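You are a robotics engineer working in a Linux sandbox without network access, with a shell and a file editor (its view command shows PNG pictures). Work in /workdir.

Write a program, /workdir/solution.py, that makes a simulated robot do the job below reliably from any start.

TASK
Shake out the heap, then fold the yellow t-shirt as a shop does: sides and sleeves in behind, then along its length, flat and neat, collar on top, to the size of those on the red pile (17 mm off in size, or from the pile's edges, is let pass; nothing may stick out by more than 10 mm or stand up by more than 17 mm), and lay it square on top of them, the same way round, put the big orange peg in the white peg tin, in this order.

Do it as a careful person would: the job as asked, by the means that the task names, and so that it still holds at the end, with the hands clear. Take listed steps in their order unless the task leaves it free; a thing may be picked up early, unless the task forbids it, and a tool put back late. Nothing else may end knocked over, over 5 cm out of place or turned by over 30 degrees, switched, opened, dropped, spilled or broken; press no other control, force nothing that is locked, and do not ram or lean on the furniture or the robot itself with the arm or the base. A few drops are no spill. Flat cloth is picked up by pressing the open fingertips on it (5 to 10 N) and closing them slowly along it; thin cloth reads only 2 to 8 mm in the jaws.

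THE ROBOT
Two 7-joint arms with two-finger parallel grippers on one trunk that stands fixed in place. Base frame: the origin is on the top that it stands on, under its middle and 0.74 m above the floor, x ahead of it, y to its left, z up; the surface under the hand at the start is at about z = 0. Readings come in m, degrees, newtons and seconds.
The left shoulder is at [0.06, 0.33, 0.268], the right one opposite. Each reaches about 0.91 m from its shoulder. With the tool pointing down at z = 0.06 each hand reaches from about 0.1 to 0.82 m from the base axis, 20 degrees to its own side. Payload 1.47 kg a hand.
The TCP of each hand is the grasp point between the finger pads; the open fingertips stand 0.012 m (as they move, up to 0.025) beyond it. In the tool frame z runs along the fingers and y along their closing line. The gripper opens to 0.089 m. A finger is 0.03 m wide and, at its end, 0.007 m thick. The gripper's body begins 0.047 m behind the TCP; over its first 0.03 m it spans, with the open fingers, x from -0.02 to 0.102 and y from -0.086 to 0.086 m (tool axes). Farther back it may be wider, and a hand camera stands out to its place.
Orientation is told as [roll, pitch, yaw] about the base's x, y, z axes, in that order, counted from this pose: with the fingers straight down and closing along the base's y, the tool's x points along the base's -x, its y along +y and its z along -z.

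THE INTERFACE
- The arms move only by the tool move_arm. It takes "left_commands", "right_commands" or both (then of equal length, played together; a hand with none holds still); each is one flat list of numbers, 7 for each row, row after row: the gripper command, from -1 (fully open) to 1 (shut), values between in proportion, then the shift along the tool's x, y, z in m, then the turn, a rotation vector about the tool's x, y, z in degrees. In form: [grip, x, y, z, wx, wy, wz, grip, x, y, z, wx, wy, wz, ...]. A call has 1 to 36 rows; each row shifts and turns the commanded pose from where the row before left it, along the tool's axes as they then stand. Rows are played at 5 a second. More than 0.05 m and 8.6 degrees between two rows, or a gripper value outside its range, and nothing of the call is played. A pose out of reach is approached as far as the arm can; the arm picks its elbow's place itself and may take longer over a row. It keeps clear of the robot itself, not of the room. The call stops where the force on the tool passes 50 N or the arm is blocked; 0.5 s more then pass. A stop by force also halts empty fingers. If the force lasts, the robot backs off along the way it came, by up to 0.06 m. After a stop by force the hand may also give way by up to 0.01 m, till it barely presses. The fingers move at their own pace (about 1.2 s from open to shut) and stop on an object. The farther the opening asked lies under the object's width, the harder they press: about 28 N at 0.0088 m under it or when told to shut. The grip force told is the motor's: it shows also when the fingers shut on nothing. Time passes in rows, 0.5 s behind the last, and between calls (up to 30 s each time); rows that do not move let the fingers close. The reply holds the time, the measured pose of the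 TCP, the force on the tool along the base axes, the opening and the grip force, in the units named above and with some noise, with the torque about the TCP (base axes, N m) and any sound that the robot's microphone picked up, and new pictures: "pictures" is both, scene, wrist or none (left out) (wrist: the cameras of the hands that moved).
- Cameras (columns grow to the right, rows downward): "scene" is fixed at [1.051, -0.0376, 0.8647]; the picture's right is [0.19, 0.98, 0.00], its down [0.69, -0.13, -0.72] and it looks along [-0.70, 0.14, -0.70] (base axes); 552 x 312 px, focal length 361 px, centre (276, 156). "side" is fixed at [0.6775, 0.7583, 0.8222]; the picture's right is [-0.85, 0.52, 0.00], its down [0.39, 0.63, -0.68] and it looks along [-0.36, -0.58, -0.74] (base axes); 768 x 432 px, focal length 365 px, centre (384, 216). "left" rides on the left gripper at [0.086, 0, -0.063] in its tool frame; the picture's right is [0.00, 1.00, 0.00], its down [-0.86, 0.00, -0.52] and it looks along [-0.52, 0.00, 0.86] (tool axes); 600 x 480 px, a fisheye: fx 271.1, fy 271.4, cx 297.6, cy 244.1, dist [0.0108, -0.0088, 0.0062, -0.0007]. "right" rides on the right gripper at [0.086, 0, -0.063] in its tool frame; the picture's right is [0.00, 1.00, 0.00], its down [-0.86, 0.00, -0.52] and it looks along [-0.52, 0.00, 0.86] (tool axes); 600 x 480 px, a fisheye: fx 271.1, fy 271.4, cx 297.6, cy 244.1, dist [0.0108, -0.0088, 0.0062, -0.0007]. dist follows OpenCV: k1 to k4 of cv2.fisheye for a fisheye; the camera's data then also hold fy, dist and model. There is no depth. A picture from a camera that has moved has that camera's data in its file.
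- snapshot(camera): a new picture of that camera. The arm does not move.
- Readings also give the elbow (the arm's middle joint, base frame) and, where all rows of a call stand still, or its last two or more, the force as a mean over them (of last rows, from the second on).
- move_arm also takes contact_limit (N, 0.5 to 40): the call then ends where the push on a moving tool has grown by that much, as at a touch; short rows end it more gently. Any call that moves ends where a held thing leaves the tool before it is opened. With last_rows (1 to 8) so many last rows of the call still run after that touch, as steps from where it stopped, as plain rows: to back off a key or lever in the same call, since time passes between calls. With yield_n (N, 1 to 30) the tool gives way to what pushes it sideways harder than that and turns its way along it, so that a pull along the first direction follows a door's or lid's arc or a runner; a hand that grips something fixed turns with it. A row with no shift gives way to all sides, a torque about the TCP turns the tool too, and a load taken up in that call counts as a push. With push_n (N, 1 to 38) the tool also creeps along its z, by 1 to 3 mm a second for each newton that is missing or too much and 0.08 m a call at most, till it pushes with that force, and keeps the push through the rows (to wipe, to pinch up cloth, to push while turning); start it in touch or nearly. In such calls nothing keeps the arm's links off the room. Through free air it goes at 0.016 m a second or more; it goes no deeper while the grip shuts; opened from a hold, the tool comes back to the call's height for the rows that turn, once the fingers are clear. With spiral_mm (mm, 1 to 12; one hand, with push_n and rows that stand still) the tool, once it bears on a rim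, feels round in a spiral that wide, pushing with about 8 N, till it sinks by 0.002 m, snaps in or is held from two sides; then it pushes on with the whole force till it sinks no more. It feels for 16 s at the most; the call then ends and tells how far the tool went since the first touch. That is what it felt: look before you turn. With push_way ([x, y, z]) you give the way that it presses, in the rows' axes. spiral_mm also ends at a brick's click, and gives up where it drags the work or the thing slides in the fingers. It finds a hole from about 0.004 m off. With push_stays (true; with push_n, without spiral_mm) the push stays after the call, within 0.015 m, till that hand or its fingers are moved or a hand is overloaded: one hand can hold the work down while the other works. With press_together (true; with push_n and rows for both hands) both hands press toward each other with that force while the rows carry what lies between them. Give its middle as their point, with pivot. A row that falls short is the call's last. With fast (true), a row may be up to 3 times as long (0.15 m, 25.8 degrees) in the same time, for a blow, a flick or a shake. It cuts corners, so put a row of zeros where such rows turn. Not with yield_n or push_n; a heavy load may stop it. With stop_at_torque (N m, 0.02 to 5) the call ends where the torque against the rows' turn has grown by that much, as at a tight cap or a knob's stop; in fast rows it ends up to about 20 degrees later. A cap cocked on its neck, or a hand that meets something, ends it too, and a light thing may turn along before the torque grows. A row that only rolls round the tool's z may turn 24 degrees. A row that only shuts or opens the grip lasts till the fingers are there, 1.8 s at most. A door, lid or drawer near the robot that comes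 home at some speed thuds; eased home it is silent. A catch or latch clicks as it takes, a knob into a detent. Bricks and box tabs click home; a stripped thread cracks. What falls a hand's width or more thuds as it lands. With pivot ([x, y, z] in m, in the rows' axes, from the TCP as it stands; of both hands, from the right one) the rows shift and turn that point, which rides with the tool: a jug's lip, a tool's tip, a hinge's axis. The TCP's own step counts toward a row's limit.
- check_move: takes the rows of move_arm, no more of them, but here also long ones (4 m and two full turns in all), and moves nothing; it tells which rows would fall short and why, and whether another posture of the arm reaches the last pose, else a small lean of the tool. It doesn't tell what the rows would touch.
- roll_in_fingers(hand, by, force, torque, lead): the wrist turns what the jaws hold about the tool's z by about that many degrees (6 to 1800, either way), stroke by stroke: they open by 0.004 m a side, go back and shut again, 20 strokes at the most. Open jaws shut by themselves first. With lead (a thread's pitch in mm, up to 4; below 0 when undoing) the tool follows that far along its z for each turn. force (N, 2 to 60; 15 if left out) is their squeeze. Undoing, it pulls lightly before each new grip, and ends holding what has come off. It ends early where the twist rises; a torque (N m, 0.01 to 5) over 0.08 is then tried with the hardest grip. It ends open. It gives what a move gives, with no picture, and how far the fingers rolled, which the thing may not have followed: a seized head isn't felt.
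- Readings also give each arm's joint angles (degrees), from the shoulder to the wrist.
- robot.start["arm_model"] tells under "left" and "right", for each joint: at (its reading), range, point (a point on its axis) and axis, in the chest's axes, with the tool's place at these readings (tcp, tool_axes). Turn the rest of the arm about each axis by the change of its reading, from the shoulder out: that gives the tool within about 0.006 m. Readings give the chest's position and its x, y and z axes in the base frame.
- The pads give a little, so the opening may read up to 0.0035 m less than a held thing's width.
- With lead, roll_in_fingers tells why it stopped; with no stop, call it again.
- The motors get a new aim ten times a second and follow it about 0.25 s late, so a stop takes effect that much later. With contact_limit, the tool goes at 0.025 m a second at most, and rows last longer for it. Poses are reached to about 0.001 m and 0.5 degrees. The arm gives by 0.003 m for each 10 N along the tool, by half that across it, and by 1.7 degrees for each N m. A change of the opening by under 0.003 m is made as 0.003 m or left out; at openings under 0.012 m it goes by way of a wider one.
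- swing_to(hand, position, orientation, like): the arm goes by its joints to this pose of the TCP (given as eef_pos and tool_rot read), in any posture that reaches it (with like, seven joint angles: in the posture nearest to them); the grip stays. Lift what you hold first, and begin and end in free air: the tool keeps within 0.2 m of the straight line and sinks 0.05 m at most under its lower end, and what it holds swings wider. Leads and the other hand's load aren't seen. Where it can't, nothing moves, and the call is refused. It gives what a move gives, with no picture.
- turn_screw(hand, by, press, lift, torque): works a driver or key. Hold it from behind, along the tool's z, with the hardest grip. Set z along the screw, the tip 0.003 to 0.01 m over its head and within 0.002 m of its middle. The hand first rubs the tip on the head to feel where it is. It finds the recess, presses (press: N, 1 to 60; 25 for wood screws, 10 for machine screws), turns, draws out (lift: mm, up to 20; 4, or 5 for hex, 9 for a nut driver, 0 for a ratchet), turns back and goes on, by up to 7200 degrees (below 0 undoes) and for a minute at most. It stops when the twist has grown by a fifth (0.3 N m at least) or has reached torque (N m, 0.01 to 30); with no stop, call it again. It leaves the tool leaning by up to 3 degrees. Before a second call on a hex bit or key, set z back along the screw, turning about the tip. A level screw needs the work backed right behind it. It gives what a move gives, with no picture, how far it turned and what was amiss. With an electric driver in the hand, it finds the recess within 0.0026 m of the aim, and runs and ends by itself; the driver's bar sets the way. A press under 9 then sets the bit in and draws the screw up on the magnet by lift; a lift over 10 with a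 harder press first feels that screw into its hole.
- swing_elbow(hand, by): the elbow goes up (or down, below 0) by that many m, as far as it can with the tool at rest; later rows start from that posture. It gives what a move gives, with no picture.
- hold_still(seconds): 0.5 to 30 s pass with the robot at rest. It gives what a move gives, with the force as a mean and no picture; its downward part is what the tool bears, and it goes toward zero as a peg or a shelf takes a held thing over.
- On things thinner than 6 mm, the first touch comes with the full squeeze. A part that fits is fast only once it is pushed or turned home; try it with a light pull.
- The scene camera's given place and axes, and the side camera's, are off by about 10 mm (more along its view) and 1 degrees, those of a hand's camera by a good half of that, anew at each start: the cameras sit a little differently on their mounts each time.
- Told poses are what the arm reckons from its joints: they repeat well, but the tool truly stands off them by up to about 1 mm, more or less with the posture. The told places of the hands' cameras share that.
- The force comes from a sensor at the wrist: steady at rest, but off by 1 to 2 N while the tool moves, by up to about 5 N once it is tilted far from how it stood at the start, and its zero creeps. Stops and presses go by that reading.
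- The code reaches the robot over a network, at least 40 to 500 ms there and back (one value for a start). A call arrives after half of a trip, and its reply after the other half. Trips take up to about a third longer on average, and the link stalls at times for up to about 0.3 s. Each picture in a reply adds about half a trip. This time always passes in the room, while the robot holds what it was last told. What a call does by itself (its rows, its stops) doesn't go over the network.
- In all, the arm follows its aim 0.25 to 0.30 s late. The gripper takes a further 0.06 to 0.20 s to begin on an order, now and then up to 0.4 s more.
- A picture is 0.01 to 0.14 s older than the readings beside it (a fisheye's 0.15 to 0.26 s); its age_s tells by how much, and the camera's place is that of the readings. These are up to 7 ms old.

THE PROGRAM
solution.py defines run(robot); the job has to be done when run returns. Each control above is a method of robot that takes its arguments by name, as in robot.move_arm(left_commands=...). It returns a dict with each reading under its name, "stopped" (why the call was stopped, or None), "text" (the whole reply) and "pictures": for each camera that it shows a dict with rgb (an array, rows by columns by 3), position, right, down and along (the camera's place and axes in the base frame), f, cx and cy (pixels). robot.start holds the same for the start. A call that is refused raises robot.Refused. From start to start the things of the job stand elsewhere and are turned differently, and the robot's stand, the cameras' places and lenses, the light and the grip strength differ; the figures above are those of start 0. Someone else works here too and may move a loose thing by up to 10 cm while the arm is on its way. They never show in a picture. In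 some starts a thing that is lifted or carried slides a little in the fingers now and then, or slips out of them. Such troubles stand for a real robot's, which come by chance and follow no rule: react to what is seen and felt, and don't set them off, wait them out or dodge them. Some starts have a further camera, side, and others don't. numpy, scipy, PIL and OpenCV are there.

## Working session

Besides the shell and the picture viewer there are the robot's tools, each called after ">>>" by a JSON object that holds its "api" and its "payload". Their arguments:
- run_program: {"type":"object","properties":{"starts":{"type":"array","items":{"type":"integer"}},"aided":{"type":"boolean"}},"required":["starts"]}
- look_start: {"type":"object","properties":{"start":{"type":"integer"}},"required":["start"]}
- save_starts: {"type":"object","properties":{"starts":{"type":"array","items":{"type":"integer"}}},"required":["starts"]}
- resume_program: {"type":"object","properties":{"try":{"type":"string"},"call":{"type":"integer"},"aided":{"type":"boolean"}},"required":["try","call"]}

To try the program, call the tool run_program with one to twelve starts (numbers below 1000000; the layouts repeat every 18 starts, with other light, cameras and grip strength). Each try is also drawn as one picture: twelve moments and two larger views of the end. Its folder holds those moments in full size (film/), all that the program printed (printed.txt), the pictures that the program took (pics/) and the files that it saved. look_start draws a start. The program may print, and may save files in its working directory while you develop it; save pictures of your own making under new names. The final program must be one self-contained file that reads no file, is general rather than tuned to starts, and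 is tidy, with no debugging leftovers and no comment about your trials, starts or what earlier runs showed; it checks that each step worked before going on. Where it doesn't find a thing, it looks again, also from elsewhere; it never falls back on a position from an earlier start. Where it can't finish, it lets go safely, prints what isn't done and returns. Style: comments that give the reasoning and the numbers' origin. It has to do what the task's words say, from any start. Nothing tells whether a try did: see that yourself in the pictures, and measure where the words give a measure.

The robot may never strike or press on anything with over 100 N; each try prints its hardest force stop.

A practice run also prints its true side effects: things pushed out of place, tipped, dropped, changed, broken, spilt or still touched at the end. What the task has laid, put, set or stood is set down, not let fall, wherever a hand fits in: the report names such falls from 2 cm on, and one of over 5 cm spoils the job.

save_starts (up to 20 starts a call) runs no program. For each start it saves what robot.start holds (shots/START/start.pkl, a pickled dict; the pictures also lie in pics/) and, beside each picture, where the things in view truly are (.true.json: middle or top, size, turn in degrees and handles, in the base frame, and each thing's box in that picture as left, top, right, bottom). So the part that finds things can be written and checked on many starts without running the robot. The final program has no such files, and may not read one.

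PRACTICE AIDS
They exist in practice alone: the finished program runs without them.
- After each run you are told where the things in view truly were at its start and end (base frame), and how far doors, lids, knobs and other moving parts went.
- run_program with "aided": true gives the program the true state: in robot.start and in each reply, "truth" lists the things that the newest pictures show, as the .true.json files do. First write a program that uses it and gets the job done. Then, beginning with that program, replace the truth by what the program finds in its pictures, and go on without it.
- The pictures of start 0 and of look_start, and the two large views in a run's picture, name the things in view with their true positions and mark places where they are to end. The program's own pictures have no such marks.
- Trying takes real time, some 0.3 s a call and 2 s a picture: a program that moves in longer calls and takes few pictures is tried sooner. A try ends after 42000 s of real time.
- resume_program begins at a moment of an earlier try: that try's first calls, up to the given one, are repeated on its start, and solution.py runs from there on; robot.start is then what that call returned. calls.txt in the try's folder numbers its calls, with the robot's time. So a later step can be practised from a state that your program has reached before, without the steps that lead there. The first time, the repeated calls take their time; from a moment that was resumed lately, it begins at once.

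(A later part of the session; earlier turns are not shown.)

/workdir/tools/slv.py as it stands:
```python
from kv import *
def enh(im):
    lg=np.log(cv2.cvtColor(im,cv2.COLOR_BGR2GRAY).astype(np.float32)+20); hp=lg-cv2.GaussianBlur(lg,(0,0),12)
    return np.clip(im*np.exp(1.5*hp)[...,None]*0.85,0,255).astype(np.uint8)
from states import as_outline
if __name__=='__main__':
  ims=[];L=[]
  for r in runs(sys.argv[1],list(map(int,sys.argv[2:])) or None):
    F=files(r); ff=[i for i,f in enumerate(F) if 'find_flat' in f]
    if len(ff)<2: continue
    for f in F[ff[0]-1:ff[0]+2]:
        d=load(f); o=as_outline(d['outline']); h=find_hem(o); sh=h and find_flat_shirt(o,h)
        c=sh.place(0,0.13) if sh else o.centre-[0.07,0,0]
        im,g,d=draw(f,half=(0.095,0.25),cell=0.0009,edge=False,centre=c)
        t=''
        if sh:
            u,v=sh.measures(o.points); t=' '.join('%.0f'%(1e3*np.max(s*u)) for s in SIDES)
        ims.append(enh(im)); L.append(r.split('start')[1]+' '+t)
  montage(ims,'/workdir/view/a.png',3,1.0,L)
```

>>> {"api": "run_program", "payload": {"starts": [300,301,302,305,306,308,309,311,312,314,316,317]}}

```text
start 300: the program ran to its end; ended at 412 s after 178 calls; force stops 0; side effects: none; picture: runs/027_start300/film.png
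truly, at the start (base frame, m): yellow t-shirt middle [0.559, 0.18, 0.032], its own corners (two of the hem, then the upper outer ends) [[0.48, 0.173, 0.001], [0.552, 0.184, 0.001], [0.612, 0.083, 0.001], [0.501, 0.255, 0.001]], the middle of its top edge [0.643, 0.161, 0.005], 21% lying open; big orange peg middle [0.259, -0.538, 0.008], turned -23.0 degrees; white peg tin top [0.297, -0.671, 0.004], turned -124.0 degrees; folded red t-shirt middle [0.301, 0.196, 0.031], turned -77.0 degrees; folded red t-shirt middle [0.293, 0.2, 0.01], turned -79.0 degrees; white peg tin middle [0.297, -0.671, 0.03], turned -34.0 degrees; orange hand towel middle [0.79, -0.148, 0.573], its own corners [[0.786, 0.001, 0.428], [0.772, -0.292, 0.423], [0.793, -0.296, 0.432], [0.798, 0.001, 0.427]], 5% lying open
truly, at the end (base frame, m): yellow t-shirt middle [0.303, 0.206, 0.054], its own corners (two of the hem, then the upper outer ends) [[0.365, 0.248, 0.059], [0.377, 0.189, 0.057], [0.335, 0.234, 0.058], [0.349, 0.182, 0.054]], the middle of its top edge [0.413, 0.244, 0.043], 29% lying open; big orange peg middle [0.3, -0.674, 0.012], turned -90.0 degrees; white peg tin top [0.299, -0.672, 0.004], turned -124.0 degrees; white peg tin middle [0.299, -0.672, 0.03], turned -34.0 degrees; folded red t-shirt middle [0.317, 0.211, 0.031], turned -77.0 degrees; folded red t-shirt middle [0.312, 0.212, 0.01], turned -78.0 degrees; teal swim shorts middle [0.545, -0.671, 0.031], its own corners (two of the hem, then the upper outer ends) [[0.502, -0.639, 0.001], [0.531, -0.751, 0.001], [0.578, -0.713, 0.004], [0.598, -0.678, 0.001]], the middle of its top edge [0.655, -0.694, 0.02], 24% lying open

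start 301: the program ran to its end; ended at 429 s after 175 calls; force stops 0; side effects: none; picture: runs/027_start301/film.png
truly, at the start (base frame, m): yellow t-shirt middle [0.541, 0.175, 0.032], its own corners (two of the hem, then the upper outer ends) [[0.462, 0.185, 0.001], [0.535, 0.179, 0.001], [0.57, 0.068, 0.001], [0.502, 0.261, 0.001]], the middle of its top edge [0.619, 0.136, 0.005], 21% lying open; big orange peg middle [0.248, -0.556, 0.008], turned 19.0 degrees; white peg tin top [0.295, -0.683, 0.004], turned -70.0 degrees; white peg tin middle [0.295, -0.683, 0.03], turned 20.0 degrees; folded red t-shirt middle [0.29, 0.216, 0.031], turned -102.0 degrees; folded red t-shirt middle [0.286, 0.223, 0.01], turned -104.0 degrees
truly, at the end (base frame, m): yellow t-shirt middle [0.273, 0.214, 0.054], its own corners (two of the hem, then the upper outer ends) [[0.355, 0.225, 0.059], [0.346, 0.188, 0.054], [0.297, 0.13, 0.059], [0.327, 0.179, 0.061]], the middle of its top edge [0.384, 0.207, 0.043], 27% lying open; big orange peg middle [0.293, -0.685, 0.012], turned -91.0 degrees; white peg tin top [0.295, -0.683, 0.004], turned -70.0 degrees; white peg tin middle [0.295, -0.683, 0.03], turned 20.0 degrees; folded red t-shirt middle [0.284, 0.219, 0.031], turned -96.0 degrees; folded red t-shirt middle [0.283, 0.221, 0.01], turned -98.0 degrees; teal swim shorts middle [0.545, -0.67, 0.031], its own corners (two of the hem, then the upper outer ends) [[0.502, -0.639, 0.001], [0.532, -0.751, 0.001], [0.578, -0.712, 0.004], [0.599, -0.678, 0.001]], the middle of its top edge [0.655, -0.694, 0.02], 24% lying open

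start 302: the program ran to its end; ended at 469 s after 170 calls; force stops 0; side effects: none; picture: runs/027_start302/film.png
truly, at the start (base frame, m): yellow t-shirt middle [0.526, 0.562, 0.032], its own corners (two of the hem, then the upper outer ends) [[0.447, 0.559, 0.001], [0.52, 0.566, 0.001], [0.574, 0.463, 0.001], [0.473, 0.64, 0.001]], the middle of its top edge [0.61, 0.538, 0.005], 21% lying open; big orange peg middle [0.201, -0.185, 0.008], turned -3.0 degrees; white peg tin top [0.3, -0.32, 0.004], turned -145.0 degrees; folded red t-shirt middle [0.24, 0.601, 0.031], turned -82.0 degrees; folded red t-shirt middle [0.233, 0.606, 0.01], turned -85.0 degrees; teal swim shorts middle [0.495, -0.321, 0.031], its own corners (two of the hem, then the upper outer ends) [[0.452, -0.289, 0.001], [0.481, -0.401, 0.001], [0.528, -0.363, 0.004], [0.549, -0.328, 0.001]], the middle of its top edge [0.605, -0.344, 0.02], 24% lying open; white peg tin middle [0.3, -0.32, 0.03], turned -55.0 degrees
truly, at the end (base frame, m): yellow t-shirt middle [0.234, 0.591, 0.055], its own corners (two of the hem, then the upper outer ends) [[0.308, 0.645, 0.047], [0.301, 0.594, 0.049], [0.272, 0.548, 0.058], [0.291, 0.572, 0.071]], the middle of its top edge [0.342, 0.621, 0.043], 28% lying open; big orange peg middle [0.301, -0.318, 0.012], turned -90.0 degrees; white peg tin top [0.301, -0.321, 0.004], turned -145.0 degrees; white peg tin middle [0.301, -0.321, 0.03], turned -55.0 degrees; teal swim shorts middle [0.495, -0.321, 0.031], its own corners (two of the hem, then the upper outer ends) [[0.452, -0.289, 0.001], [0.481, -0.401, 0.001], [0.528, -0.363, 0.004], [0.549, -0.328, 0.001]], the middle of its top edge [0.605, -0.344, 0.02], 24%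 lying open; folded red t-shirt middle [0.24, 0.594, 0.031], turned -77.0 degrees; folded red t-shirt middle [0.236, 0.596, 0.01], turned -77.0 degrees

start 305: the program ran to its end; ended at 359 s after 154 calls; force stops 0; side effects: none; picture: runs/027_start305/film.png
truly, at the start (base frame, m): yellow t-shirt middle [0.557, 0.664, 0.032], its own corners (two of the hem, then the upper outer ends) [[0.479, 0.651, 0.001], [0.55, 0.667, 0.001], [0.616, 0.57, 0.001], [0.495, 0.735, 0.001]], the middle of its top edge [0.643, 0.65, 0.005], 20% lying open; big orange peg middle [0.257, -0.135, 0.008], turned -9.0 degrees; white peg tin top [0.315, -0.302, 0.004], turned -172.0 degrees; folded red t-shirt middle [0.289, 0.621, 0.031], turned -61.0 degrees; teal swim shorts middle [0.545, -0.27, 0.031], its own corners (two of the hem, then the upper outer ends) [[0.502, -0.239, 0.001], [0.532, -0.351, 0.001], [0.578, -0.312, 0.004], [0.599, -0.278, 0.001]], the middle of its top edge [0.655, -0.294, 0.02], 24% lying open; folded red t-shirt middle [0.281, 0.623, 0.01], turned -64.0 degrees; white peg tin middle [0.315, -0.302, 0.03], turned -82.0 degrees
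truly, at the end (base frame, m): yellow t-shirt middle [0.272, 0.621, 0.056], its own corners (two of the hem, then the upper outer ends) [[0.33, 0.698, 0.065], [0.35, 0.647, 0.052], [0.283, 0.675, 0.072], [0.239, 0.66, 0.053]], the middle of its top edge [0.371, 0.667, 0.043], 26% lying open; big orange peg middle [0.316, -0.298, 0.012], turned -88.0 degrees; white peg tin top [0.315, -0.302, 0.004], turned -172.0 degrees; white peg tin middle [0.315, -0.302, 0.03], turned -82.0 degrees; teal swim shorts middle [0.545, -0.27, 0.031], its own corners (two of the hem, then the upper outer ends) [[0.502, -0.239, 0.001], [0.532, -0.351, 0.001], [0.578, -0.312, 0.004], [0.599, -0.278, 0.001]], the middle of its top edge [0.655, -0.294, 0.02], 24% lying open; folded red t-shirt middle [0.282, 0.623, 0.031], turned -59.0 degrees; folded red t-shirt middle [0.271, 0.621, 0.01], turned -59.0 degrees

start 306: the program ran to its end; ended at 379 s after 167 calls; force stops 0; side effects: none; picture: runs/027_start306/film.png
truly, at the start (base frame, m): yellow t-shirt middle [0.572, 0.541, 0.032], its own corners (two of the hem, then the upper outer ends) [[0.494, 0.527, 0.001], [0.565, 0.544, 0.001], [0.633, 0.45, 0.001], [0.508, 0.611, 0.001]], the middle of its top edge [0.658, 0.529, 0.005], 20% lying open; big orange peg middle [0.241, -0.28, 0.008], turned 5.0 degrees; white peg tin top [0.376, -0.403, 0.004], turned 172.0 degrees; folded red t-shirt middle [0.24, 0.526, 0.031], turned -110.0 degrees; folded red t-shirt middle [0.236, 0.533, 0.01], turned -112.0 degrees; orange hand towel middle [0.79, 0.152, 0.573], its own corners [[0.786, 0.301, 0.428], [0.772, 0.008, 0.423], [0.793, 0.004, 0.432], [0.798, 0.301, 0.427]], 5% lying open
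truly, at the end (base frame, m): yellow t-shirt middle [0.23, 0.54, 0.054], its own corners (two of the hem, then the upper outer ends) [[0.318, 0.539, 0.056], [0.307, 0.485, 0.055], [0.276, 0.562, 0.06], [0.261, 0.51, 0.047]], the middle of its top edge [0.334, 0.511, 0.043], 28% lying open; big orange peg middle [0.376, -0.402, 0.012], turned -92.0 degrees; white peg tin top [0.376, -0.403, 0.004], turned 172.0 degrees; white peg tin middle [0.376, -0.403, 0.03], turned -98.0 degrees; teal swim shorts middle [0.545, -0.371, 0.031], its own corners (two of the hem, then the upper outer ends) [[0.502, -0.339, 0.001], [0.531, -0.451, 0.001], [0.578, -0.413, 0.004], [0.599, -0.378, 0.001]], the middle of its top edge [0.655, -0.394, 0.02], 24% lying open; folded red t-shirt middle [0.236, 0.534, 0.031], turned -107.0 degrees; folded red t-shirt middle [0.235, 0.539, 0.01], turned -107.0 degrees

start 308: the program ran to its end; ended at 424 s after 187 calls; force stops 0; side effects: none; picture: runs/027_start308/film.png
truly, at the start (base frame, m): yellow t-shirt middle [0.523, 0.472, 0.032], its own corners (two of the hem, then the upper outer ends) [[0.444, 0.482, 0.001], [0.517, 0.477, 0.001], [0.553, 0.366, 0.001], [0.483, 0.558, 0.001]], the middle of its top edge [0.601, 0.435, 0.005], 21% lying open; big orange peg middle [0.212, -0.23, 0.008], turned 10.0 degrees; white peg tin top [0.324, -0.349, 0.004], turned 161.0 degrees; orange hand towel middle [0.74, 0.152, 0.573], its own corners [[0.736, 0.301, 0.428], [0.722, 0.008, 0.423], [0.743, 0.004, 0.432], [0.748, 0.301, 0.427]], 5% lying open; folded red t-shirt middle [0.206, 0.546, 0.031], turned -82.0 degrees; folded red t-shirt middle [0.199, 0.551, 0.01], turned -84.0 degrees
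truly, at the end (base frame, m): yellow t-shirt middle [0.197, 0.538, 0.054], its own corners (two of the hem, then the upper outer ends) [[0.282, 0.589, 0.051], [0.29, 0.531, 0.056], [0.215, 0.558, 0.065], [0.146, 0.587, 0.051]], the middle of its top edge [0.308, 0.558, 0.043], 27% lying open; big orange peg middle [0.323, -0.348, 0.011], turned -90.0 degrees; white peg tin top [0.324, -0.349, 0.004], turned 161.0 degrees; white peg tin middle [0.324, -0.349, 0.03], turned -109.0 degrees; teal swim shorts middle [0.495, -0.371, 0.031], its own corners (two of the hem, then the upper outer ends) [[0.452, -0.339, 0.001], [0.481, -0.451, 0.001], [0.528, -0.413, 0.004], [0.549, -0.378, 0.001]], the middle of its top edge [0.605, -0.394, 0.02], 24% lying open; folded red t-shirt middle [0.208, 0.53, 0.031], turned -80.0 degrees; folded red t-shirt middle [0.203, 0.533, 0.01], turned -80.0 degrees
Trying again, since stopped in row 4 (right hand): the held thing left the tool; the commanded pose is now the measured one.

start 309: the program ran to its end; ended at 396 s after 157 calls; force stops 0; side effects: none; picture: runs/027_start309/film.png
truly, at the start (base frame, m): yellow t-shirt middle [0.621, 0.594, 0.032], its own corners (two of the hem, then the upper outer ends) [[0.541, 0.592, 0.001], [0.614, 0.598, 0.001], [0.667, 0.494, 0.001], [0.568, 0.673, 0.001]], the middle of its top edge [0.704, 0.568, 0.005], 21% lying open; big orange peg middle [0.297, -0.214, 0.008], turned 7.0 degrees; white peg tin top [0.399, -0.333, 0.004], turned -173.0 degrees; folded red t-shirt middle [0.335, 0.575, 0.031], turned -90.0 degrees
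truly, at the end (base frame, m): yellow t-shirt middle [0.332, 0.587, 0.054], its own corners (two of the hem, then the upper outer ends) [[0.424, 0.613, 0.047], [0.419, 0.571, 0.05], [0.374, 0.637, 0.06], [0.345, 0.617, 0.051]], the middle of its top edge [0.442, 0.588, 0.043], 27% lying open; big orange peg middle [0.402, -0.33, 0.012], turned -88.0 degrees; white peg tin top [0.4, -0.332, 0.004], turned -173.0 degrees; white peg tin middle [0.4, -0.332, 0.03], turned -83.0 degrees; teal swim shorts middle [0.595, -0.321, 0.031], its own corners (two of the hem, then the upper outer ends) [[0.552, -0.289, 0.001], [0.581, -0.401, 0.001], [0.628, -0.363, 0.004], [0.649, -0.329, 0.001]], the middle of its top edge [0.705, -0.344, 0.02], 24% lying open; folded red t-shirt middle [0.337, 0.583, 0.031], turned -87.0 degrees; folded red t-shirt middle [0.331, 0.586, 0.01], turned -88.0 degrees

start 311: the program ran to its end; ended at 430 s after 153 calls; force stops 0; side effects: none; picture: runs/027_start311/film.png
truly, at the start (base frame, m): yellow t-shirt middle [0.596, 0.315, 0.032], its own corners (two of the hem, then the upper outer ends) [[0.518, 0.305, 0.001], [0.589, 0.318, 0.001], [0.653, 0.221, 0.001], [0.536, 0.388, 0.001]], the middle of its top edge [0.682, 0.299, 0.005], 21% lying open; big orange peg middle [0.311, -0.439, 0.008], turned 1.0 degrees; white peg tin top [0.341, -0.543, 0.004], turned 21.0 degrees; white peg tin middle [0.341, -0.543, 0.03], turned 111.0 degrees; teal swim shorts middle [0.595, -0.521, 0.031], its own corners (two of the hem, then the upper outer ends) [[0.552, -0.489, 0.001], [0.581, -0.601, 0.001], [0.628, -0.563, 0.004], [0.648, -0.529, 0.001]], the middle of its top edge [0.705, -0.544, 0.02], 24%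 lying open; folded red t-shirt middle [0.32, 0.402, 0.031], turned -95.0 degrees; folded red t-shirt middle [0.314, 0.408, 0.01], turned -98.0 degrees
truly, at the end (base frame, m): yellow t-shirt middle [0.317, 0.4, 0.054], its own corners (two of the hem, then the upper outer ends) [[0.408, 0.423, 0.05], [0.399, 0.358, 0.051], [0.338, 0.384, 0.056], [0.368, 0.363, 0.059]], the middle of its top edge [0.431, 0.41, 0.044], 29% lying open; big orange peg middle [0.341, -0.542, 0.012], turned -89.0 degrees; white peg tin top [0.34, -0.543, 0.004], turned 21.0 degrees; white peg tin middle [0.34, -0.543, 0.03], turned 111.0 degrees; folded red t-shirt middle [0.325, 0.4, 0.031], turned -92.0 degrees; folded red t-shirt middle [0.321, 0.404, 0.01], turned -93.0 degrees; teal swim shorts middle [0.595, -0.521, 0.031], its own corners (two of the hem, then the upper outer ends) [[0.552, -0.489, 0.001], [0.581, -0.601, 0.001], [0.628, -0.563, 0.004], [0.648, -0.529, 0.001]], the middle of its top edge [0.705, -0.544, 0.02], 24% lying open

start 312: the program ran to its end; ended at 493 s after 217 calls; force stops 2, the hardest at 50 N; side effects: none; picture: runs/027_start312/film.png
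truly, at the start (base frame, m): yellow t-shirt middle [0.579, 0.568, 0.032], its own corners (two of the hem, then the upper outer ends) [[0.5, 0.558, 0.001], [0.572, 0.571, 0.001], [0.635, 0.473, 0.001], [0.519, 0.641, 0.001]], the middle of its top edge [0.664, 0.551, 0.005], 21% lying open; big orange peg middle [0.312, -0.164, 0.008], turned -1.0 degrees; white peg tin top [0.39, -0.268, 0.004], turned 177.0 degrees; folded red t-shirt middle [0.359, 0.661, 0.031], turned -92.0 degrees; folded red t-shirt middle [0.353, 0.667, 0.01], turned -95.0 degrees
truly, at the end (base frame, m): yellow t-shirt middle [0.351, 0.667, 0.054], its own corners (two of the hem, then the upper outer ends) [[0.436, 0.702, 0.054], [0.435, 0.637, 0.049], [0.395, 0.694, 0.065], [0.39, 0.701, 0.051]], the middle of its top edge [0.464, 0.657, 0.043], 29% lying open; big orange peg middle [0.394, -0.268, 0.011], turned -90.0 degrees; white peg tin top [0.392, -0.268, 0.004], turned 177.0 degrees; white peg tin middle [0.392, -0.268, 0.03], turned -93.0 degrees; teal swim shorts middle [0.595, -0.271, 0.031], its own corners (two of the hem, then the upper outer ends) [[0.552, -0.239, 0.001], [0.581, -0.351, 0.001], [0.628, -0.313, 0.004], [0.649, -0.279, 0.001]], the middle of its top edge [0.705, -0.294, 0.02], 24% lying open; folded red t-shirt middle [0.361, 0.663, 0.031], turned -90.0 degrees; folded red t-shirt middle [0.355, 0.666, 0.01], turned -90.0 degrees
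Giving up, since stopped in row 3 (right hand): the force on the tool passed its limit at 50 N (the readings are from after the stop); the commanded pose is now the measured one.
Shaking again, since stopped in row 6 (left hand): the force on the tool passed its limit at 50 N (the readings are from after the stop); the commanded pose is now the measured one.

start 314: the program ran to its end; ended at 352 s after 139 calls; force stops 0; side effects: none; picture: runs/027_start314/film.png
truly, at the start (base frame, m): yellow t-shirt middle [0.582, 0.424, 0.032], its own corners (two of the hem, then the upper outer ends) [[0.502, 0.422, 0.001], [0.575, 0.428, 0.001], [0.627, 0.324, 0.001], [0.529, 0.503, 0.001]], the middle of its top edge [0.664, 0.398, 0.005], 21% lying open; big orange peg middle [0.311, -0.376, 0.008], turned 3.0 degrees; white peg tin top [0.398, -0.558, 0.004], turned -179.0 degrees; folded red t-shirt middle [0.35, 0.328, 0.031], turned -106.0 degrees; folded red t-shirt middle [0.346, 0.335, 0.01], turned -108.0 degrees; white peg tin middle [0.398, -0.558, 0.03], turned -89.0 degrees; teal swim shorts middle [0.595, -0.521, 0.031], its own corners (two of the hem, then the upper outer ends) [[0.552, -0.489, 0.001], [0.581, -0.601, 0.001], [0.628, -0.563, 0.004], [0.648, -0.529, 0.001]], the middle of its top edge [0.705, -0.544, 0.02], 24% lying open
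truly, at the end (base frame, m): yellow t-shirt middle [0.344, 0.329, 0.054], its own corners (two of the hem, then the upper outer ends) [[0.43, 0.336, 0.051], [0.413, 0.288, 0.059], [0.354, 0.281, 0.061], [0.382, 0.27, 0.069]], the middle of its top edge [0.46, 0.318, 0.043], 28% lying open; big orange peg middle [0.396, -0.555, 0.012], turned -87.0 degrees; white peg tin top [0.397, -0.558, 0.004], turned -180.0 degrees; white peg tin middle [0.397, -0.558, 0.03], turned -90.0 degrees; folded red t-shirt middle [0.354, 0.332, 0.031], turned -102.0 degrees; folded red t-shirt middle [0.351, 0.335, 0.01], turned -103.0 degrees; teal swim shorts middle [0.595, -0.521, 0.031], its own corners (two of the hem, then the upper outer ends) [[0.552, -0.489, 0.001], [0.581, -0.601, 0.001], [0.628, -0.563, 0.004], [0.648, -0.529, 0.001]], the middle of its top edge [0.705, -0.544, 0.02], 24% lying open

start 316: the program ran to its end; ended at 396 s after 172 calls; force stops 0; side effects: none; picture: runs/027_start316/film.png
truly, at the start (base frame, m): yellow t-shirt middle [0.442, 0.66, 0.032], its own corners (two of the hem, then the upper outer ends) [[0.364, 0.646, 0.001], [0.435, 0.663, 0.001], [0.503, 0.569, 0.001], [0.378, 0.73, 0.001]], the middle of its top edge [0.528, 0.648, 0.005], 20% lying open; big orange peg middle [0.155, -0.18, 0.008], turned -3.0 degrees; white peg tin top [0.266, -0.276, 0.004], turned 161.0 degrees; teal swim shorts middle [0.445, -0.27, 0.031], its own corners (two of the hem, then the upper outer ends) [[0.402, -0.239, 0.001], [0.431, -0.351, 0.001], [0.478, -0.313, 0.004], [0.499, -0.278, 0.001]], the middle of its top edge [0.555, -0.294, 0.02], 24% lying open; folded red t-shirt middle [0.168, 0.646, 0.031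], turned -90.0 degrees; white peg tin middle [0.266, -0.276, 0.03], turned -109.0 degrees
truly, at the end (base frame, m): yellow t-shirt middle [0.158, 0.64, 0.056], its own corners (two of the hem, then the upper outer ends) [[0.245, 0.676, 0.048], [0.244, 0.636, 0.05], [0.179, 0.644, 0.048], [0.203, 0.611, 0.063]], the middle of its top edge [0.263, 0.643, 0.043], 26% lying open; big orange peg middle [0.267, -0.276, 0.012], turned -89.0 degrees; white peg tin top [0.267, -0.276, 0.004], turned 161.0 degrees; white peg tin middle [0.267, -0.276, 0.03], turned -109.0 degrees; teal swim shorts middle [0.445, -0.27, 0.031], its own corners (two of the hem, then the upper outer ends) [[0.402, -0.239, 0.001], [0.431, -0.351, 0.001], [0.478, -0.313, 0.004], [0.499, -0.278, 0.001]], the middle of its top edge [0.555, -0.294, 0.02], 24% lying open; folded red t-shirt middle [0.167, 0.641, 0.031], turned -87.0 degrees; folded red t-shirt middle [0.163, 0.645, 0.01], turned -87.0 degrees

start 317: the program ran to its end; ended at 388 s after 147 calls; force stops 0; side effects: none; picture: runs/027_start317/film.png
truly, at the start (base frame, m): yellow t-shirt middle [0.585, 0.316, 0.032], its own corners (two of the hem, then the upper outer ends) [[0.507, 0.331, 0.001], [0.58, 0.321, 0.001], [0.61, 0.209, 0.001], [0.55, 0.404, 0.001]], the middle of its top edge [0.661, 0.274, 0.005], 21% lying open; big orange peg middle [0.297, -0.511, 0.008], turned -9.0 degrees; white peg tin top [0.368, -0.626, 0.004], turned 142.0 degrees; folded red t-shirt middle [0.345, 0.264, 0.031], turned -94.0 degrees; folded red t-shirt middle [0.339, 0.27, 0.01], turned -96.0 degrees
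truly, at the end (base frame, m): yellow t-shirt middle [0.335, 0.262, 0.054], its own corners (two of the hem, then the upper outer ends) [[0.421, 0.292, 0.05], [0.403, 0.24, 0.064], [0.363, 0.209, 0.059], [0.383, 0.221, 0.075]], the middle of its top edge [0.45, 0.273, 0.043], 29% lying open; big orange peg middle [0.368, -0.624, 0.012], turned -89.0 degrees; white peg tin top [0.368, -0.626, 0.004], turned 143.0 degrees; white peg tin middle [0.368, -0.626, 0.03], turned -127.0 degrees; folded red t-shirt middle [0.348, 0.266, 0.031], turned -89.0 degrees; folded red t-shirt middle [0.342, 0.268, 0.01], turned -91.0 degrees; teal swim shorts middle [0.595, -0.621, 0.031], its own corners (two of the hem, then the upper outer ends) [[0.552, -0.589, 0.001], [0.581, -0.701, 0.001], [0.628, -0.663, 0.004], [0.648, -0.629, 0.001]], the middle of its top edge [0.705, -0.644, 0.02], 24% lying open
```

```bash
cd /workdir; ls runs/027_start312 runs/027_start312/film; ls runs/027_start312/pics | wc -l; ls runs/027_start312/pics | head -8; cat runs/027_start312/pics/$(ls runs/027_start312/pics | grep json | sed -n 6p); head -c 1500 runs/027_start312/calls.txt; ls tools; cat tools/sq.py
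```

```text
runs/027_start312:
calls.txt
film
film.png
pics
printed.txt
solution.py

runs/027_start312/film:
00_0s.png
01_29s.png
02_53s.png
03_76s.png
04_105s.png
05_134s.png
06_168s.png
07_210s.png
08_264s.png
09_331s.png
10_410s.png
11_493s.png
140
000_left.json
000_left.png
000_right.json
000_right.png
000_scene.json
000_scene.png
000_side.json
000_side.png
{"position": [0.3076, -0.3247, 0.3771], "right": [-0.6376, 0.7704, 0.0076], "down": [0.7204, 0.5926, 0.3604], "along": [0.2731, 0.2353, -0.9327], "f": 271.1, "cx": 297.6, "cy": 244.1, "fy": 271.4, "dist": [0.0108, -0.0088, 0.0062, -0.0007], "model": "fisheye", "age_s": 0.233}1 6.2 s swing_to
2 7.8 s swing_to
3 9.0 s move_arm
4 11.5 s move_arm
5 14.8 s move_arm
6 17.9 s move_arm
7 22.0 s move_arm
8 28.6 s move_arm
9 31.4 s move_arm
10 32.9 s move_arm
11 34.7 s swing_to
12 36.1 s swing_to
13 38.0 s move_arm
14 39.4 s move_arm
15 40.8 s move_arm
16 42.6 s move_arm
17 44.5 s move_arm
18 46.9 s move_arm
19 48.5 s move_arm
20 50.2 s move_arm
21 51.8 s move_arm
22 53.2 s move_arm
23 54.6 s move_arm
24 56.0 s move_arm
25 57.4 s move_arm
26 58.8 s move_arm
27 60.2 s move_arm
28 62.2 s move_arm
29 64.0 s move_arm
30 65.9 s move_arm
31 68.1 s move_arm
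32 71.3 s move_arm
33 72.7 s swing_to
34 74.0 s swing_to
35 76.4 s move_arm
36 79.0 s move_arm
37 81.4 s move_arm
38 83.4 s move_arm
39 85.5 s move_arm
40 87.6 s move_arm
41 89.9 s move_arm
42 92.1 s move_arm
43 94.7 s move_arm
44 97.9 s move_arm
45 99.1 s swing_to
46 100.3 s swing_to
47 102.7 s move_arm
48 104.7 s move_arm
49 107.3 s move_arm
50 108.9 s move_arm
51 110.5 s move_arm
52 112.9 s move_arm
53 116.1 s move_arm
54 119.9 s move_arm
55 123.0 s move_arm
56 124.4 s swing_to
57 127.2 s move_arm
58 129.8 s move_arm
59 132.4 s move_arm
60 134.2 s move_arm
61 136.0 s move_arm
62 140.0 s move_arm
63 141.8 s swing_to
64 143.4 s move_arm
65 146.1 s move_arm
66 148.7 s move_arm
67 150.5 s move_arm
68 153.0 s move_arm
69 156.3 s move_arm
70 159.1 s move_arm
71 161.4 s move_arm
72 162.4 s move_arm
73 163.6 s move_arm
74 164.8 s move_arm
75 166.0 s move_arm
76 167.8 s move_arm
77 169.4 s move_arm
78 173.5 s move_ableach.py
bleach2.py
bleach3.py
bleach4.py
build.sh
cal2.py
cal3.py
cal4.py
chk.py
data.py
edges.py
ext.py
geo.py
hem2.py
hem3.py
hem4.py
hm.py
hs.py
kv.py
layouts.py
m1.py
mock.py
mock2.py
mock3.py
mock4.py
mock5.py
montage.py
pale.py
pale2.py
pale3.py
pk.py
pv.py
seq.py
slv.py
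slv2.py
sq.py
stage.py
states.py
t1.py
tin2.py
tin3.py
tin4.py
tv.py
wid.py
"""sq.py batch [starts]: laid / squared with outline and the true pile"""
from ext import *
from slv import enh
ims=[];L=[]
for r in runs(sys.argv[1],list(map(int,sys.argv[2:])) or None):
    for f in files(r,'_carry|square_up'):
        d=load(f); t=truth_at(r,d['n'])
        if d['outline'] is None: continue
        im,g,_=draw(f,half=(.145,.125),cell=.001,edge=False); im=enh(im)
        cv2.polylines(im,[g.pixels(d['outline']).round().astype(np.int32)],True,(255,0,0),1)
        if t is not None:
            c,own,neck,top,P=t
            cv2.polylines(im,[g.pixels(P.place(np.array([-1,1,1,-1])*.0945,np.array([-1,-1,1,1])*.1145)).round().astype(np.int32)],True,(0,0,255),1)
        ims.append(im); L.append(r.split('start')[1]+' '+os.path.basename(f)[1:-4])
montage(ims,'/workdir/view/a.png',8,1.0,L)
```

View /workdir/runs/027_start312/film.png

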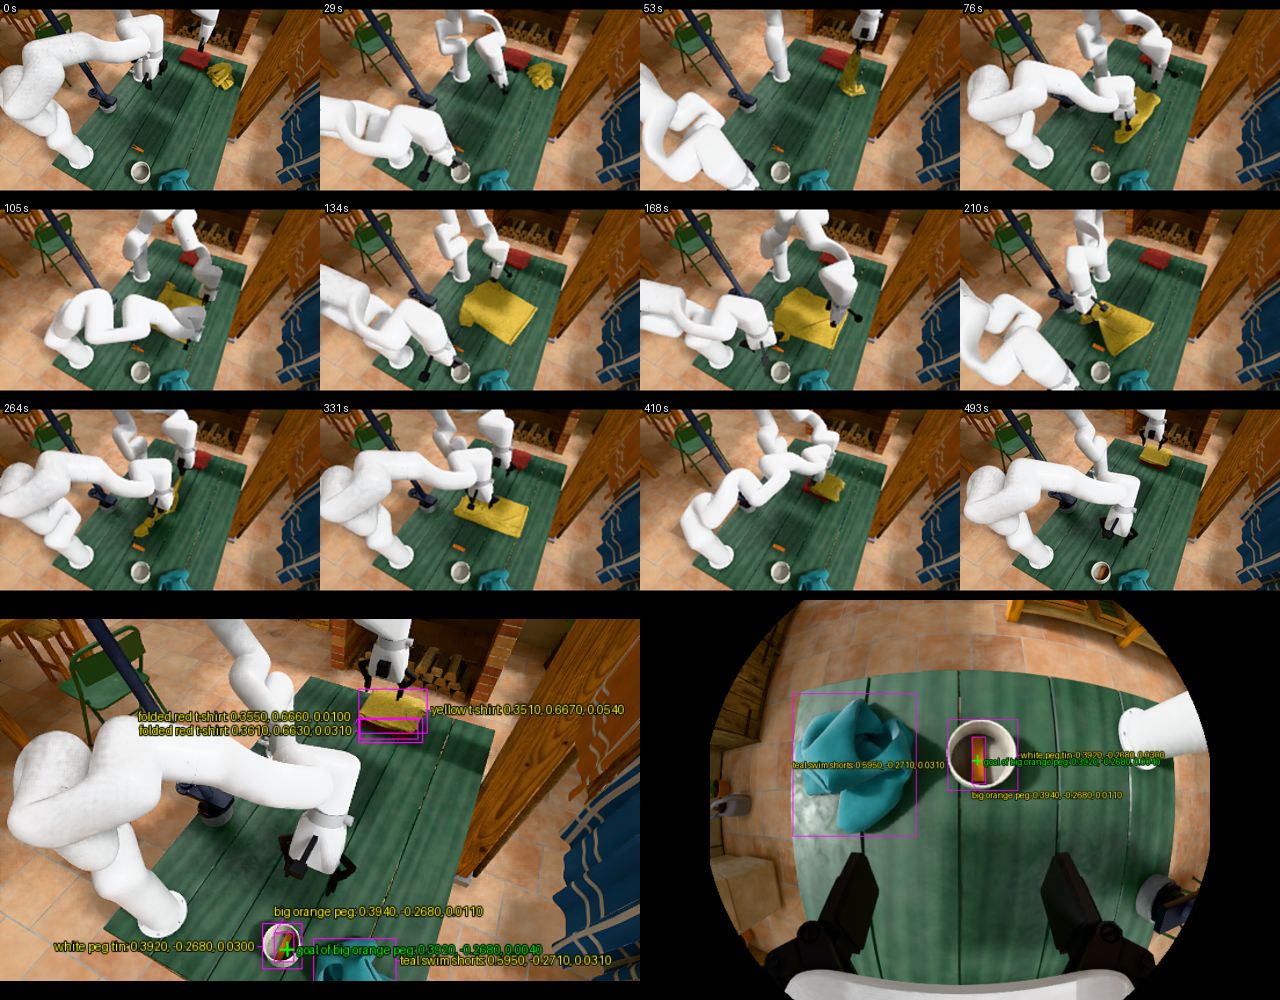

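```bash
cd /workdir; ls runs/027_start312/pics | grep png | tr '\n' ' '; echo; sed -n 60,110p runs/027_start312/calls.txt | tr '\n' ';'; echo; cat tools/ext.py tools/kv.py tools/montage.py; head -30 tools/slv.py; cat tools/mock5.py
```

```text
000_left.png 000_right.png 000_scene.png 000_side.png 004_left.png 004_right.png 005_left.png 005_right.png 007_left.png 007_right.png 008_left.png 008_right.png 010_left.png 010_right.png 013_left.png 014_left.png 018_left.png 019_left.png 042_left.png 042_right.png 058_left.png 058_right.png 073_left.png 073_right.png 082_left.png 082_right.png 091_left.png 091_right.png 102_left.png 103_left.png 104_left.png 104_right.png 114_left.png 114_right.png 133_left.png 133_right.png 145_left.png 145_right.png 157_left.png 157_right.png 165_left.png 165_right.png 173_left.png 173_right.png 181_left.png 181_right.png 189_left.png 189_right.png 197_left.png 197_right.png 200_left.png 201_left.png 210_left.png 211_left.png 213_left.png 213_right.png 224_left.png 225_left.png 228_left.png 229_left.png 239_left.png 240_left.png 243_right.png 244_right.png 246_right.png 247_right.png 249_right.png 253_right.png 258_right.png 259_right.png 
60 134.2 s move_arm;61 136.0 s move_arm;62 140.0 s move_arm;63 141.8 s swing_to;64 143.4 s move_arm;65 146.1 s move_arm;66 148.7 s move_arm;67 150.5 s move_arm;68 153.0 s move_arm;69 156.3 s move_arm;70 159.1 s move_arm;71 161.4 s move_arm;72 162.4 s move_arm;73 163.6 s move_arm;74 164.8 s move_arm;75 166.0 s move_arm;76 167.8 s move_arm;77 169.4 s move_arm;78 173.5 s move_arm;79 175.0 s move_arm;80 178.5 s move_arm;81 179.4 s swing_to;82 182.7 s move_arm;83 184.5 s move_arm;84 186.3 s move_arm;85 188.0 s move_arm;86 190.0 s move_arm;87 191.2 s move_arm;88 194.6 s move_arm;89 195.6 s swing_to;90 198.8 s move_arm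;91 201.4 s move_arm;92 203.2 s move_arm;93 205.6 s move_arm;94 208.0 s move_arm;95 209.6 s move_arm;96 211.2 s move_arm;97 213.6 s move_arm;98 215.8 s move_arm;99 217.2 s move_arm;100 219.2 s move_arm;101 221.8 s move_arm;102 223.6 s move_arm;103 226.0 s move_arm;104 230.0 s move_arm;105 232.7 s move_arm;106 235.9 s move_arm;107 238.1 s move_arm;108 239.9 s move_arm;109 241.9 s move_arm;110 243.6 s move_arm;
"""ext.py batch : extents of the stacked shirt in the true pile's frame"""
from kv import *
def truth_at(r,n):
    T=open(r+'/log.txt').read().split('#%d '%(n+1))[0].split('\n')
    Y=[l for l in T if 'Y corners' in l]; R=[l for l in T if l.startswith('      R ') and '0.031]' in l]
    if not Y: return None
    y=Y[-1]; c=np.array(eval(y.split('corners')[1].split('own')[0])); neck=np.array(eval(y.split('neck')[1].split('top')[0])); own=np.array(eval(y.split('own')[1].split('neck')[0]))
    p=R[-1][8:].split(']'); return c,own,neck,float(y.split('top')[1].split()[0]),Frame(eval(p[0]+']'),-heading(float(p[1])+90))
if __name__=='__main__':
  ims=[];L=[]
  for r in runs(sys.argv[1]):
    for f in files(r,'_carry'):
        d=load(f); t=truth_at(r,d['n'])
        if t is None: continue
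        c,own,neck,top,P=t; u,v=P.measures(d['outline']); cu,cv=P.measures(flat(c))
        print(r.split('start')[1].rjust(3),'beyond pile (mm): u',np.round([-u.min()*1e3-94.5,u.max()*1e3-94.5]),'collar',round(-v.min()*1e3-114.5),'fold',round(v.max()*1e3-114.5),' true corners u',(cu*1e3).round(),'v',(cv*1e3).round(),'neck',(np.array(P.measures(flat(neck)))*1e3).round(),'top',round((top-.042)*1e3))
        im,g,_=draw(f,half=(.15,.127),cell=.001,centre=P.origin)
        cv2.polylines(im,[g.pixels(P.place(np.array([-1,1,1,-1])*.0945,np.array([-1,-1,1,1])*.1145)).round().astype(np.int32)],True,(0,0,255),1)
        for p in c: cv2.circle(im,tuple(g.pixels(p).round().astype(int)),2,(0,0,0),-1)
        for p in own: cv2.circle(im,tuple(g.pixels(p).round().astype(int)),2,(255,0,255),-1)
        ims.append(im); L.append(r.split('start')[1])
  montage(ims,'/workdir/view/a.png',6,1.0,L)
"""kv.py out.png run_glob [tags] : maps of the kept views, one row per run"""
import sys,glob,pickle,re,os; sys.path.insert(0,'/workdir'); sys.path.insert(0,'/workdir/tools')
import numpy as np, cv2
from job import *
from montage import montage
np.set_printoptions(precision=3,suppress=True,linewidth=200)
def load(f):
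    d=pickle.load(open(f,'rb')); V=[]
    for pic,o,at,axes in d['views']:
        v=View(dict(pic,rgb=cv2.imdecode(pic['rgb'],1)),o,np.r_[np.zeros(6),pic.get("cast",0)]); v.at,v.axes=at,axes; V.append(v)
    d['V']=V; return d
def table(run):
    t=Table.__new__(Table); t.corners=pickle.load(open(run+'/stock.pkl','rb'))[0]; t.far_edge=np.sort(t.corners[:,0])[2]; return t
def fused(V,g,z):
    acc=0;w=0
    for v in V:
        rgb,seen=v.onto(g,z); d=np.linalg.norm(g.points(z)-v.at,axis=-1); ww=(seen*(0.2/d)**24+1e-20*0)[...,None]; acc=acc+rgb*ww; w=w+ww
    return np.ascontiguousarray((acc/np.maximum(w,1e-30)).astype(np.uint8)[...,::-1])
def draw(f,half=(0.24,0.29),cell=0.0018,edge=True,centre=None,view=None):
    d=load(f); c=d['centre'] if d['outline'] is None else (d['outline'].min(0)+d['outline'].max(0))/2
    g=Grid(c if centre is None else centre,np.array(half),cell); im=fused(d['V'] if view is None else d['V'][view:view+1],g,d['z'])
    if edge and d['outline'] is not None: cv2.polylines(im,[g.pixels(d['outline']).round().astype(np.int32)],True,(255,0,0),1)
    return im,g,d
def files(run,pat=''): return [f for f in sorted(glob.glob(run+'/k*.pkl')) if re.search(pat,os.path.basename(f))]
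def runs(b,S=None): return sorted(glob.glob(f'/workdir/runs/{b}_start*'),key=lambda r:int(r.split('start')[1])) if S is None else [f'/workdir/runs/{b}_start{s}' for s in S]
def sheet(out,R,pat,cols=None,**k):
    rows=[[(draw(f,**k)[0],r.split('start')[1]+' '+os.path.basename(f)[1:-4]) for f in files(r,pat)] for r in R]
    if cols: it=sum(rows,[])
    else:
        cols=max(map(len,rows)); z=np.zeros_like(max(rows,key=len)[0][0]); it=sum([r+[(z,'')]*(cols-len(r)) for r in rows],[])
    montage([i[0] for i in it],'/workdir/view/'+out,cols,1.0,[i[1] for i in it])
def outline_of(f,z=None):
    d=load(f); g=Grid(d['centre'],np.array([.36,.42]),.0015); z=z or d['z']
    seen=sum(v.onto(g,z)[1] for v in d['V'])>0
    m=agreement(d['V'],g,z,yellow)>.85
    idx=ndimage.distance_transform_edt(~seen,return_distances=False,return_indices=True); m=m[tuple(idx)]
    m&=g.points(0)[...,0]<table(os.path.dirname(f)).far_edge-.004
    return outlines(morph(morph(m,cv2.MORPH_CLOSE,2),cv2.MORPH_OPEN,2),g,.008)[0]
import sys, cv2, numpy as np
def montage(files, out, cols=3, scale=1.0, labels=None):
    ims=[cv2.imread(f) if isinstance(f,str) else f for f in files]
    h=max(i.shape[0] for i in ims); w=max(i.shape[1] for i in ims)
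    h=int(h*scale); w=int(w*scale)
    rows=(len(ims)+cols-1)//cols
    M=np.zeros((rows*h,cols*w,3),np.uint8)
    for k,i in enumerate(ims):
        if scale!=1: i=cv2.resize(i,None,fx=scale,fy=scale,interpolation=cv2.INTER_AREA if scale<1 else cv2.INTER_CUBIC)
        i=i[:h,:w].copy()
        lab=labels[k] if labels else (files[k].split('/')[-1] if isinstance(files[k],str) else str(k))
        cv2.putText(i,lab,(3,14),cv2.FONT_HERSHEY_SIMPLEX,0.45,(0,0,0),3);cv2.putText(i,lab,(3,14),cv2.FONT_HERSHEY_SIMPLEX,0.45,(255,255,255),1)
        M[(k//cols)*h:(k//cols)*h+i.shape[0],(k%cols)*w:(k%cols)*w+i.shape[1]]=i
    cv2.imwrite(out,M)
if __name__=='__main__':
    montage(sys.argv[4:],sys.argv[1],int(sys.argv[2]),float(sys.argv[3]))
from kv import *
def enh(im):
    lg=np.log(cv2.cvtColor(im,cv2.COLOR_BGR2GRAY).astype(np.float32)+20); hp=lg-cv2.GaussianBlur(lg,(0,0),12)
    return np.clip(im*np.exp(1.5*hp)[...,None]*0.85,0,255).astype(np.uint8)
from states import as_outline
if __name__=='__main__':
  ims=[];L=[]
  for r in runs(sys.argv[1],list(map(int,sys.argv[2:])) or None):
    F=files(r); ff=[i for i,f in enumerate(F) if 'find_flat' in f]
    if len(ff)<2: continue
    for f in F[ff[0]-1:ff[0]+2]:
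        d=load(f); o=as_outline(d['outline']); h=find_hem(o); sh=h and find_flat_shirt(o,h)
        c=sh.place(0,0.13) if sh else o.centre-[0.07,0,0]
        im,g,d=draw(f,half=(0.095,0.25),cell=0.0009,edge=False,centre=c)
        t=''
        if sh:
            u,v=sh.measures(o.points); t=' '.join('%.0f'%(1e3*np.max(s*u)) for s in SIDES)
        ims.append(enh(im)); L.append(r.split('start')[1]+' '+t)
  montage(ims,'/workdir/view/a.png',3,1.0,L)
"""kinematic mock of the whole job"""
import sys,io,contextlib,types,traceback; sys.path.insert(0,'/workdir/tools'); sys.path.insert(0,'/workdir')
from mock import *
Mock.hold_still=lambda s,seconds:s.out(1); Mock.swing_elbow=lambda s,hand,by:s.out(2)
for n in map(int,sys.argv[1:]):
    G_={'START':n}; exec(open('/workdir/job.py').read()+'\nimport sys,traceback\n'+open('/workdir/exp/dry.py').read().split('def attempt')[0].replace('.385','.42').replace('.24, .128','.229, .133'),G_); J=types.SimpleNamespace(**G_)
    T=lay(n%18); heap=np.array(T['yellow t-shirt']['centre']); peg=np.array(T['big orange peg']['centre']); P=T['folded red t-shirt']; tin=J.flat(peg)+[.08,-.13,0]
    m=Mock(n); j=J.Job(m)
    for k,h in enumerate(J.BOTH): j.arms.swing(h,np.array([0.36,0.28*J.SIDES[k],0.275]),140*J.SIDES[k],10*J.heading(140*J.SIDES[k]))
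    j.table=types.SimpleNamespace(patches=lambda *a:[],far_edge=round((heap[0]+0.12-0.03)/0.05)*0.05+0.03); j.lane=max(-.165,np.clip(0,peg[1]+0.28,P['centre'][1]-0.375))
    J.Job.look=lambda j,m:(m.wait(2).play(),[])[1]
    J.Job.holding=lambda j:[h for h in J.BOTH if j.arms.gap[h]<.02]
    _st=J.stance
    def st(h,e,i):
        r=_st(h,e,i); sk=J.wrap(J.azimuth(r[0])-J.azimuth(i))
        if abs(sk)>1 or np.linalg.norm(r[1]) or not J.SPAN[0]<J.span(h,e+i*.02,r[1]+r[0]*7)<J.SPAN[1]: print('   stance',h,e.round(2),'skew %.0f'%sk,r[1].round(),'span %.3f'%J.span(h,e+i*.02,r[1]+r[0]*7),file=sys.stderr)
        return r
    G_['stance']=st
    def find_pile(j,covered=False):
        j.views_of(np.array(P['centre'])); d=-J.heading(P['yaw']+90); j.pile=J.Packet(J.poly(J.Frame(np.array(P['centre'])-d*0.11,d),J.PACK)); return j.pile
    J.Job.find_pile=find_pile; _p=J.Job.push
    def push(j,pile,l,along,aside=0,turn=0):
        c=_p(j,pile,l,along,aside,turn); P['centre']=c; P['yaw']+=np.clip(turn,-np.degrees(abs(along)/.3),np.degrees(abs(along)/.3)); print('   push',l,c.round(3),round(P['yaw']+90),file=sys.stderr); return c
    J.Job.push=push
    sh=J.Frame([min(0.625,j.table.far_edge-0.012)-0.44,j.lane,0],J.heading(0)); k=[0]
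    def find_shirt(z=0):
        c=j.last_seen.get('shirt',np.array([0.4,j.lane,0])); j.views_of(c); who=sys._getframe(1).f_code.co_name
        f=J.Frame([sh.origin[0],c[1],0],sh.down)
        if who=='find_flat': return J.poly(f,J.FULL)
        if who=='fold_side' and not k[0]:
            k[0]=1; o=J.poly(f,J.FULL); o.points[:,1]=c[1]+j.first_side*np.minimum(j.first_side*(o.points[:,1]-c[1]),0.087); return o
        if who=='fold_side': return J.poly(f,J.STRIP)
        d=-sh.down if who in('fold_length','stack') else -J.heading(P['yaw']+90); return J.poly(J.Frame(c-d*0.11,d),J.PACK)
    j.find_shirt=find_shirt; j.views_of(sh.place(0,0.2)); print('==',n,'lane %.2f'%j.lane,file=sys.stderr)
    def spread():
        j.shake(*J.poly(J.Frame(heap-[0.05,0,0],J.heading(0)),[(0,0),(.08,0),(.08,.1)]).farthest_corner(J.heading(-72))); j.views_of(sh.place(0,0.2))
        o=J.poly(J.Frame([0.4,j.lane-0.22,0],J.heading(90)),[(0,0),(.05,0),(.05,.44)]); j.lay_by_ends(o.farthest_corner(J.heading(75)),o.farthest_corner(J.heading(-90))); j.views_of(sh.place(0,0.2))
        if j.lane<0: j.shake(np.array([0.27,j.lane-0.22,0]),J.heading(60)); j.views_of(sh.place(0,0.2))
        j.lay_by_hem(J.poly(J.Frame([0.58-.42,j.lane,0],J.heading(0)),J.FULL),np.array([[0.58,j.lane+.16,0],[0.58,j.lane-.16,0]]),J.heading(180)); j.views_of(sh.place(0,0.2))
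        return sh,J.poly(sh,J.FULL)
    j.spread=spread; j.roomy_side=-1 if j.lane<0 else 1
    j.fold_and_stack(); pile=j.find_pile()
    j.carry(pile,J.PILE_TOP,pile); j.square_up(pile,pile); j.stacked=False; j.return_pile()
    G_['find_tin']=lambda *a:tin; G_['find_peg']=lambda *a:(J.flat(peg),J.heading(T['big orange peg']['yaw'])); hp=iter([0,1]); G_['holds_peg']=lambda *a:next(hp)
    j.last_seen.update(peg=J.flat(peg),tin=tin); j.put_peg_away(); j.let_go()
    print('   clock',round(m.st['clock']),'calls',m.n,file=sys.stderr)
```

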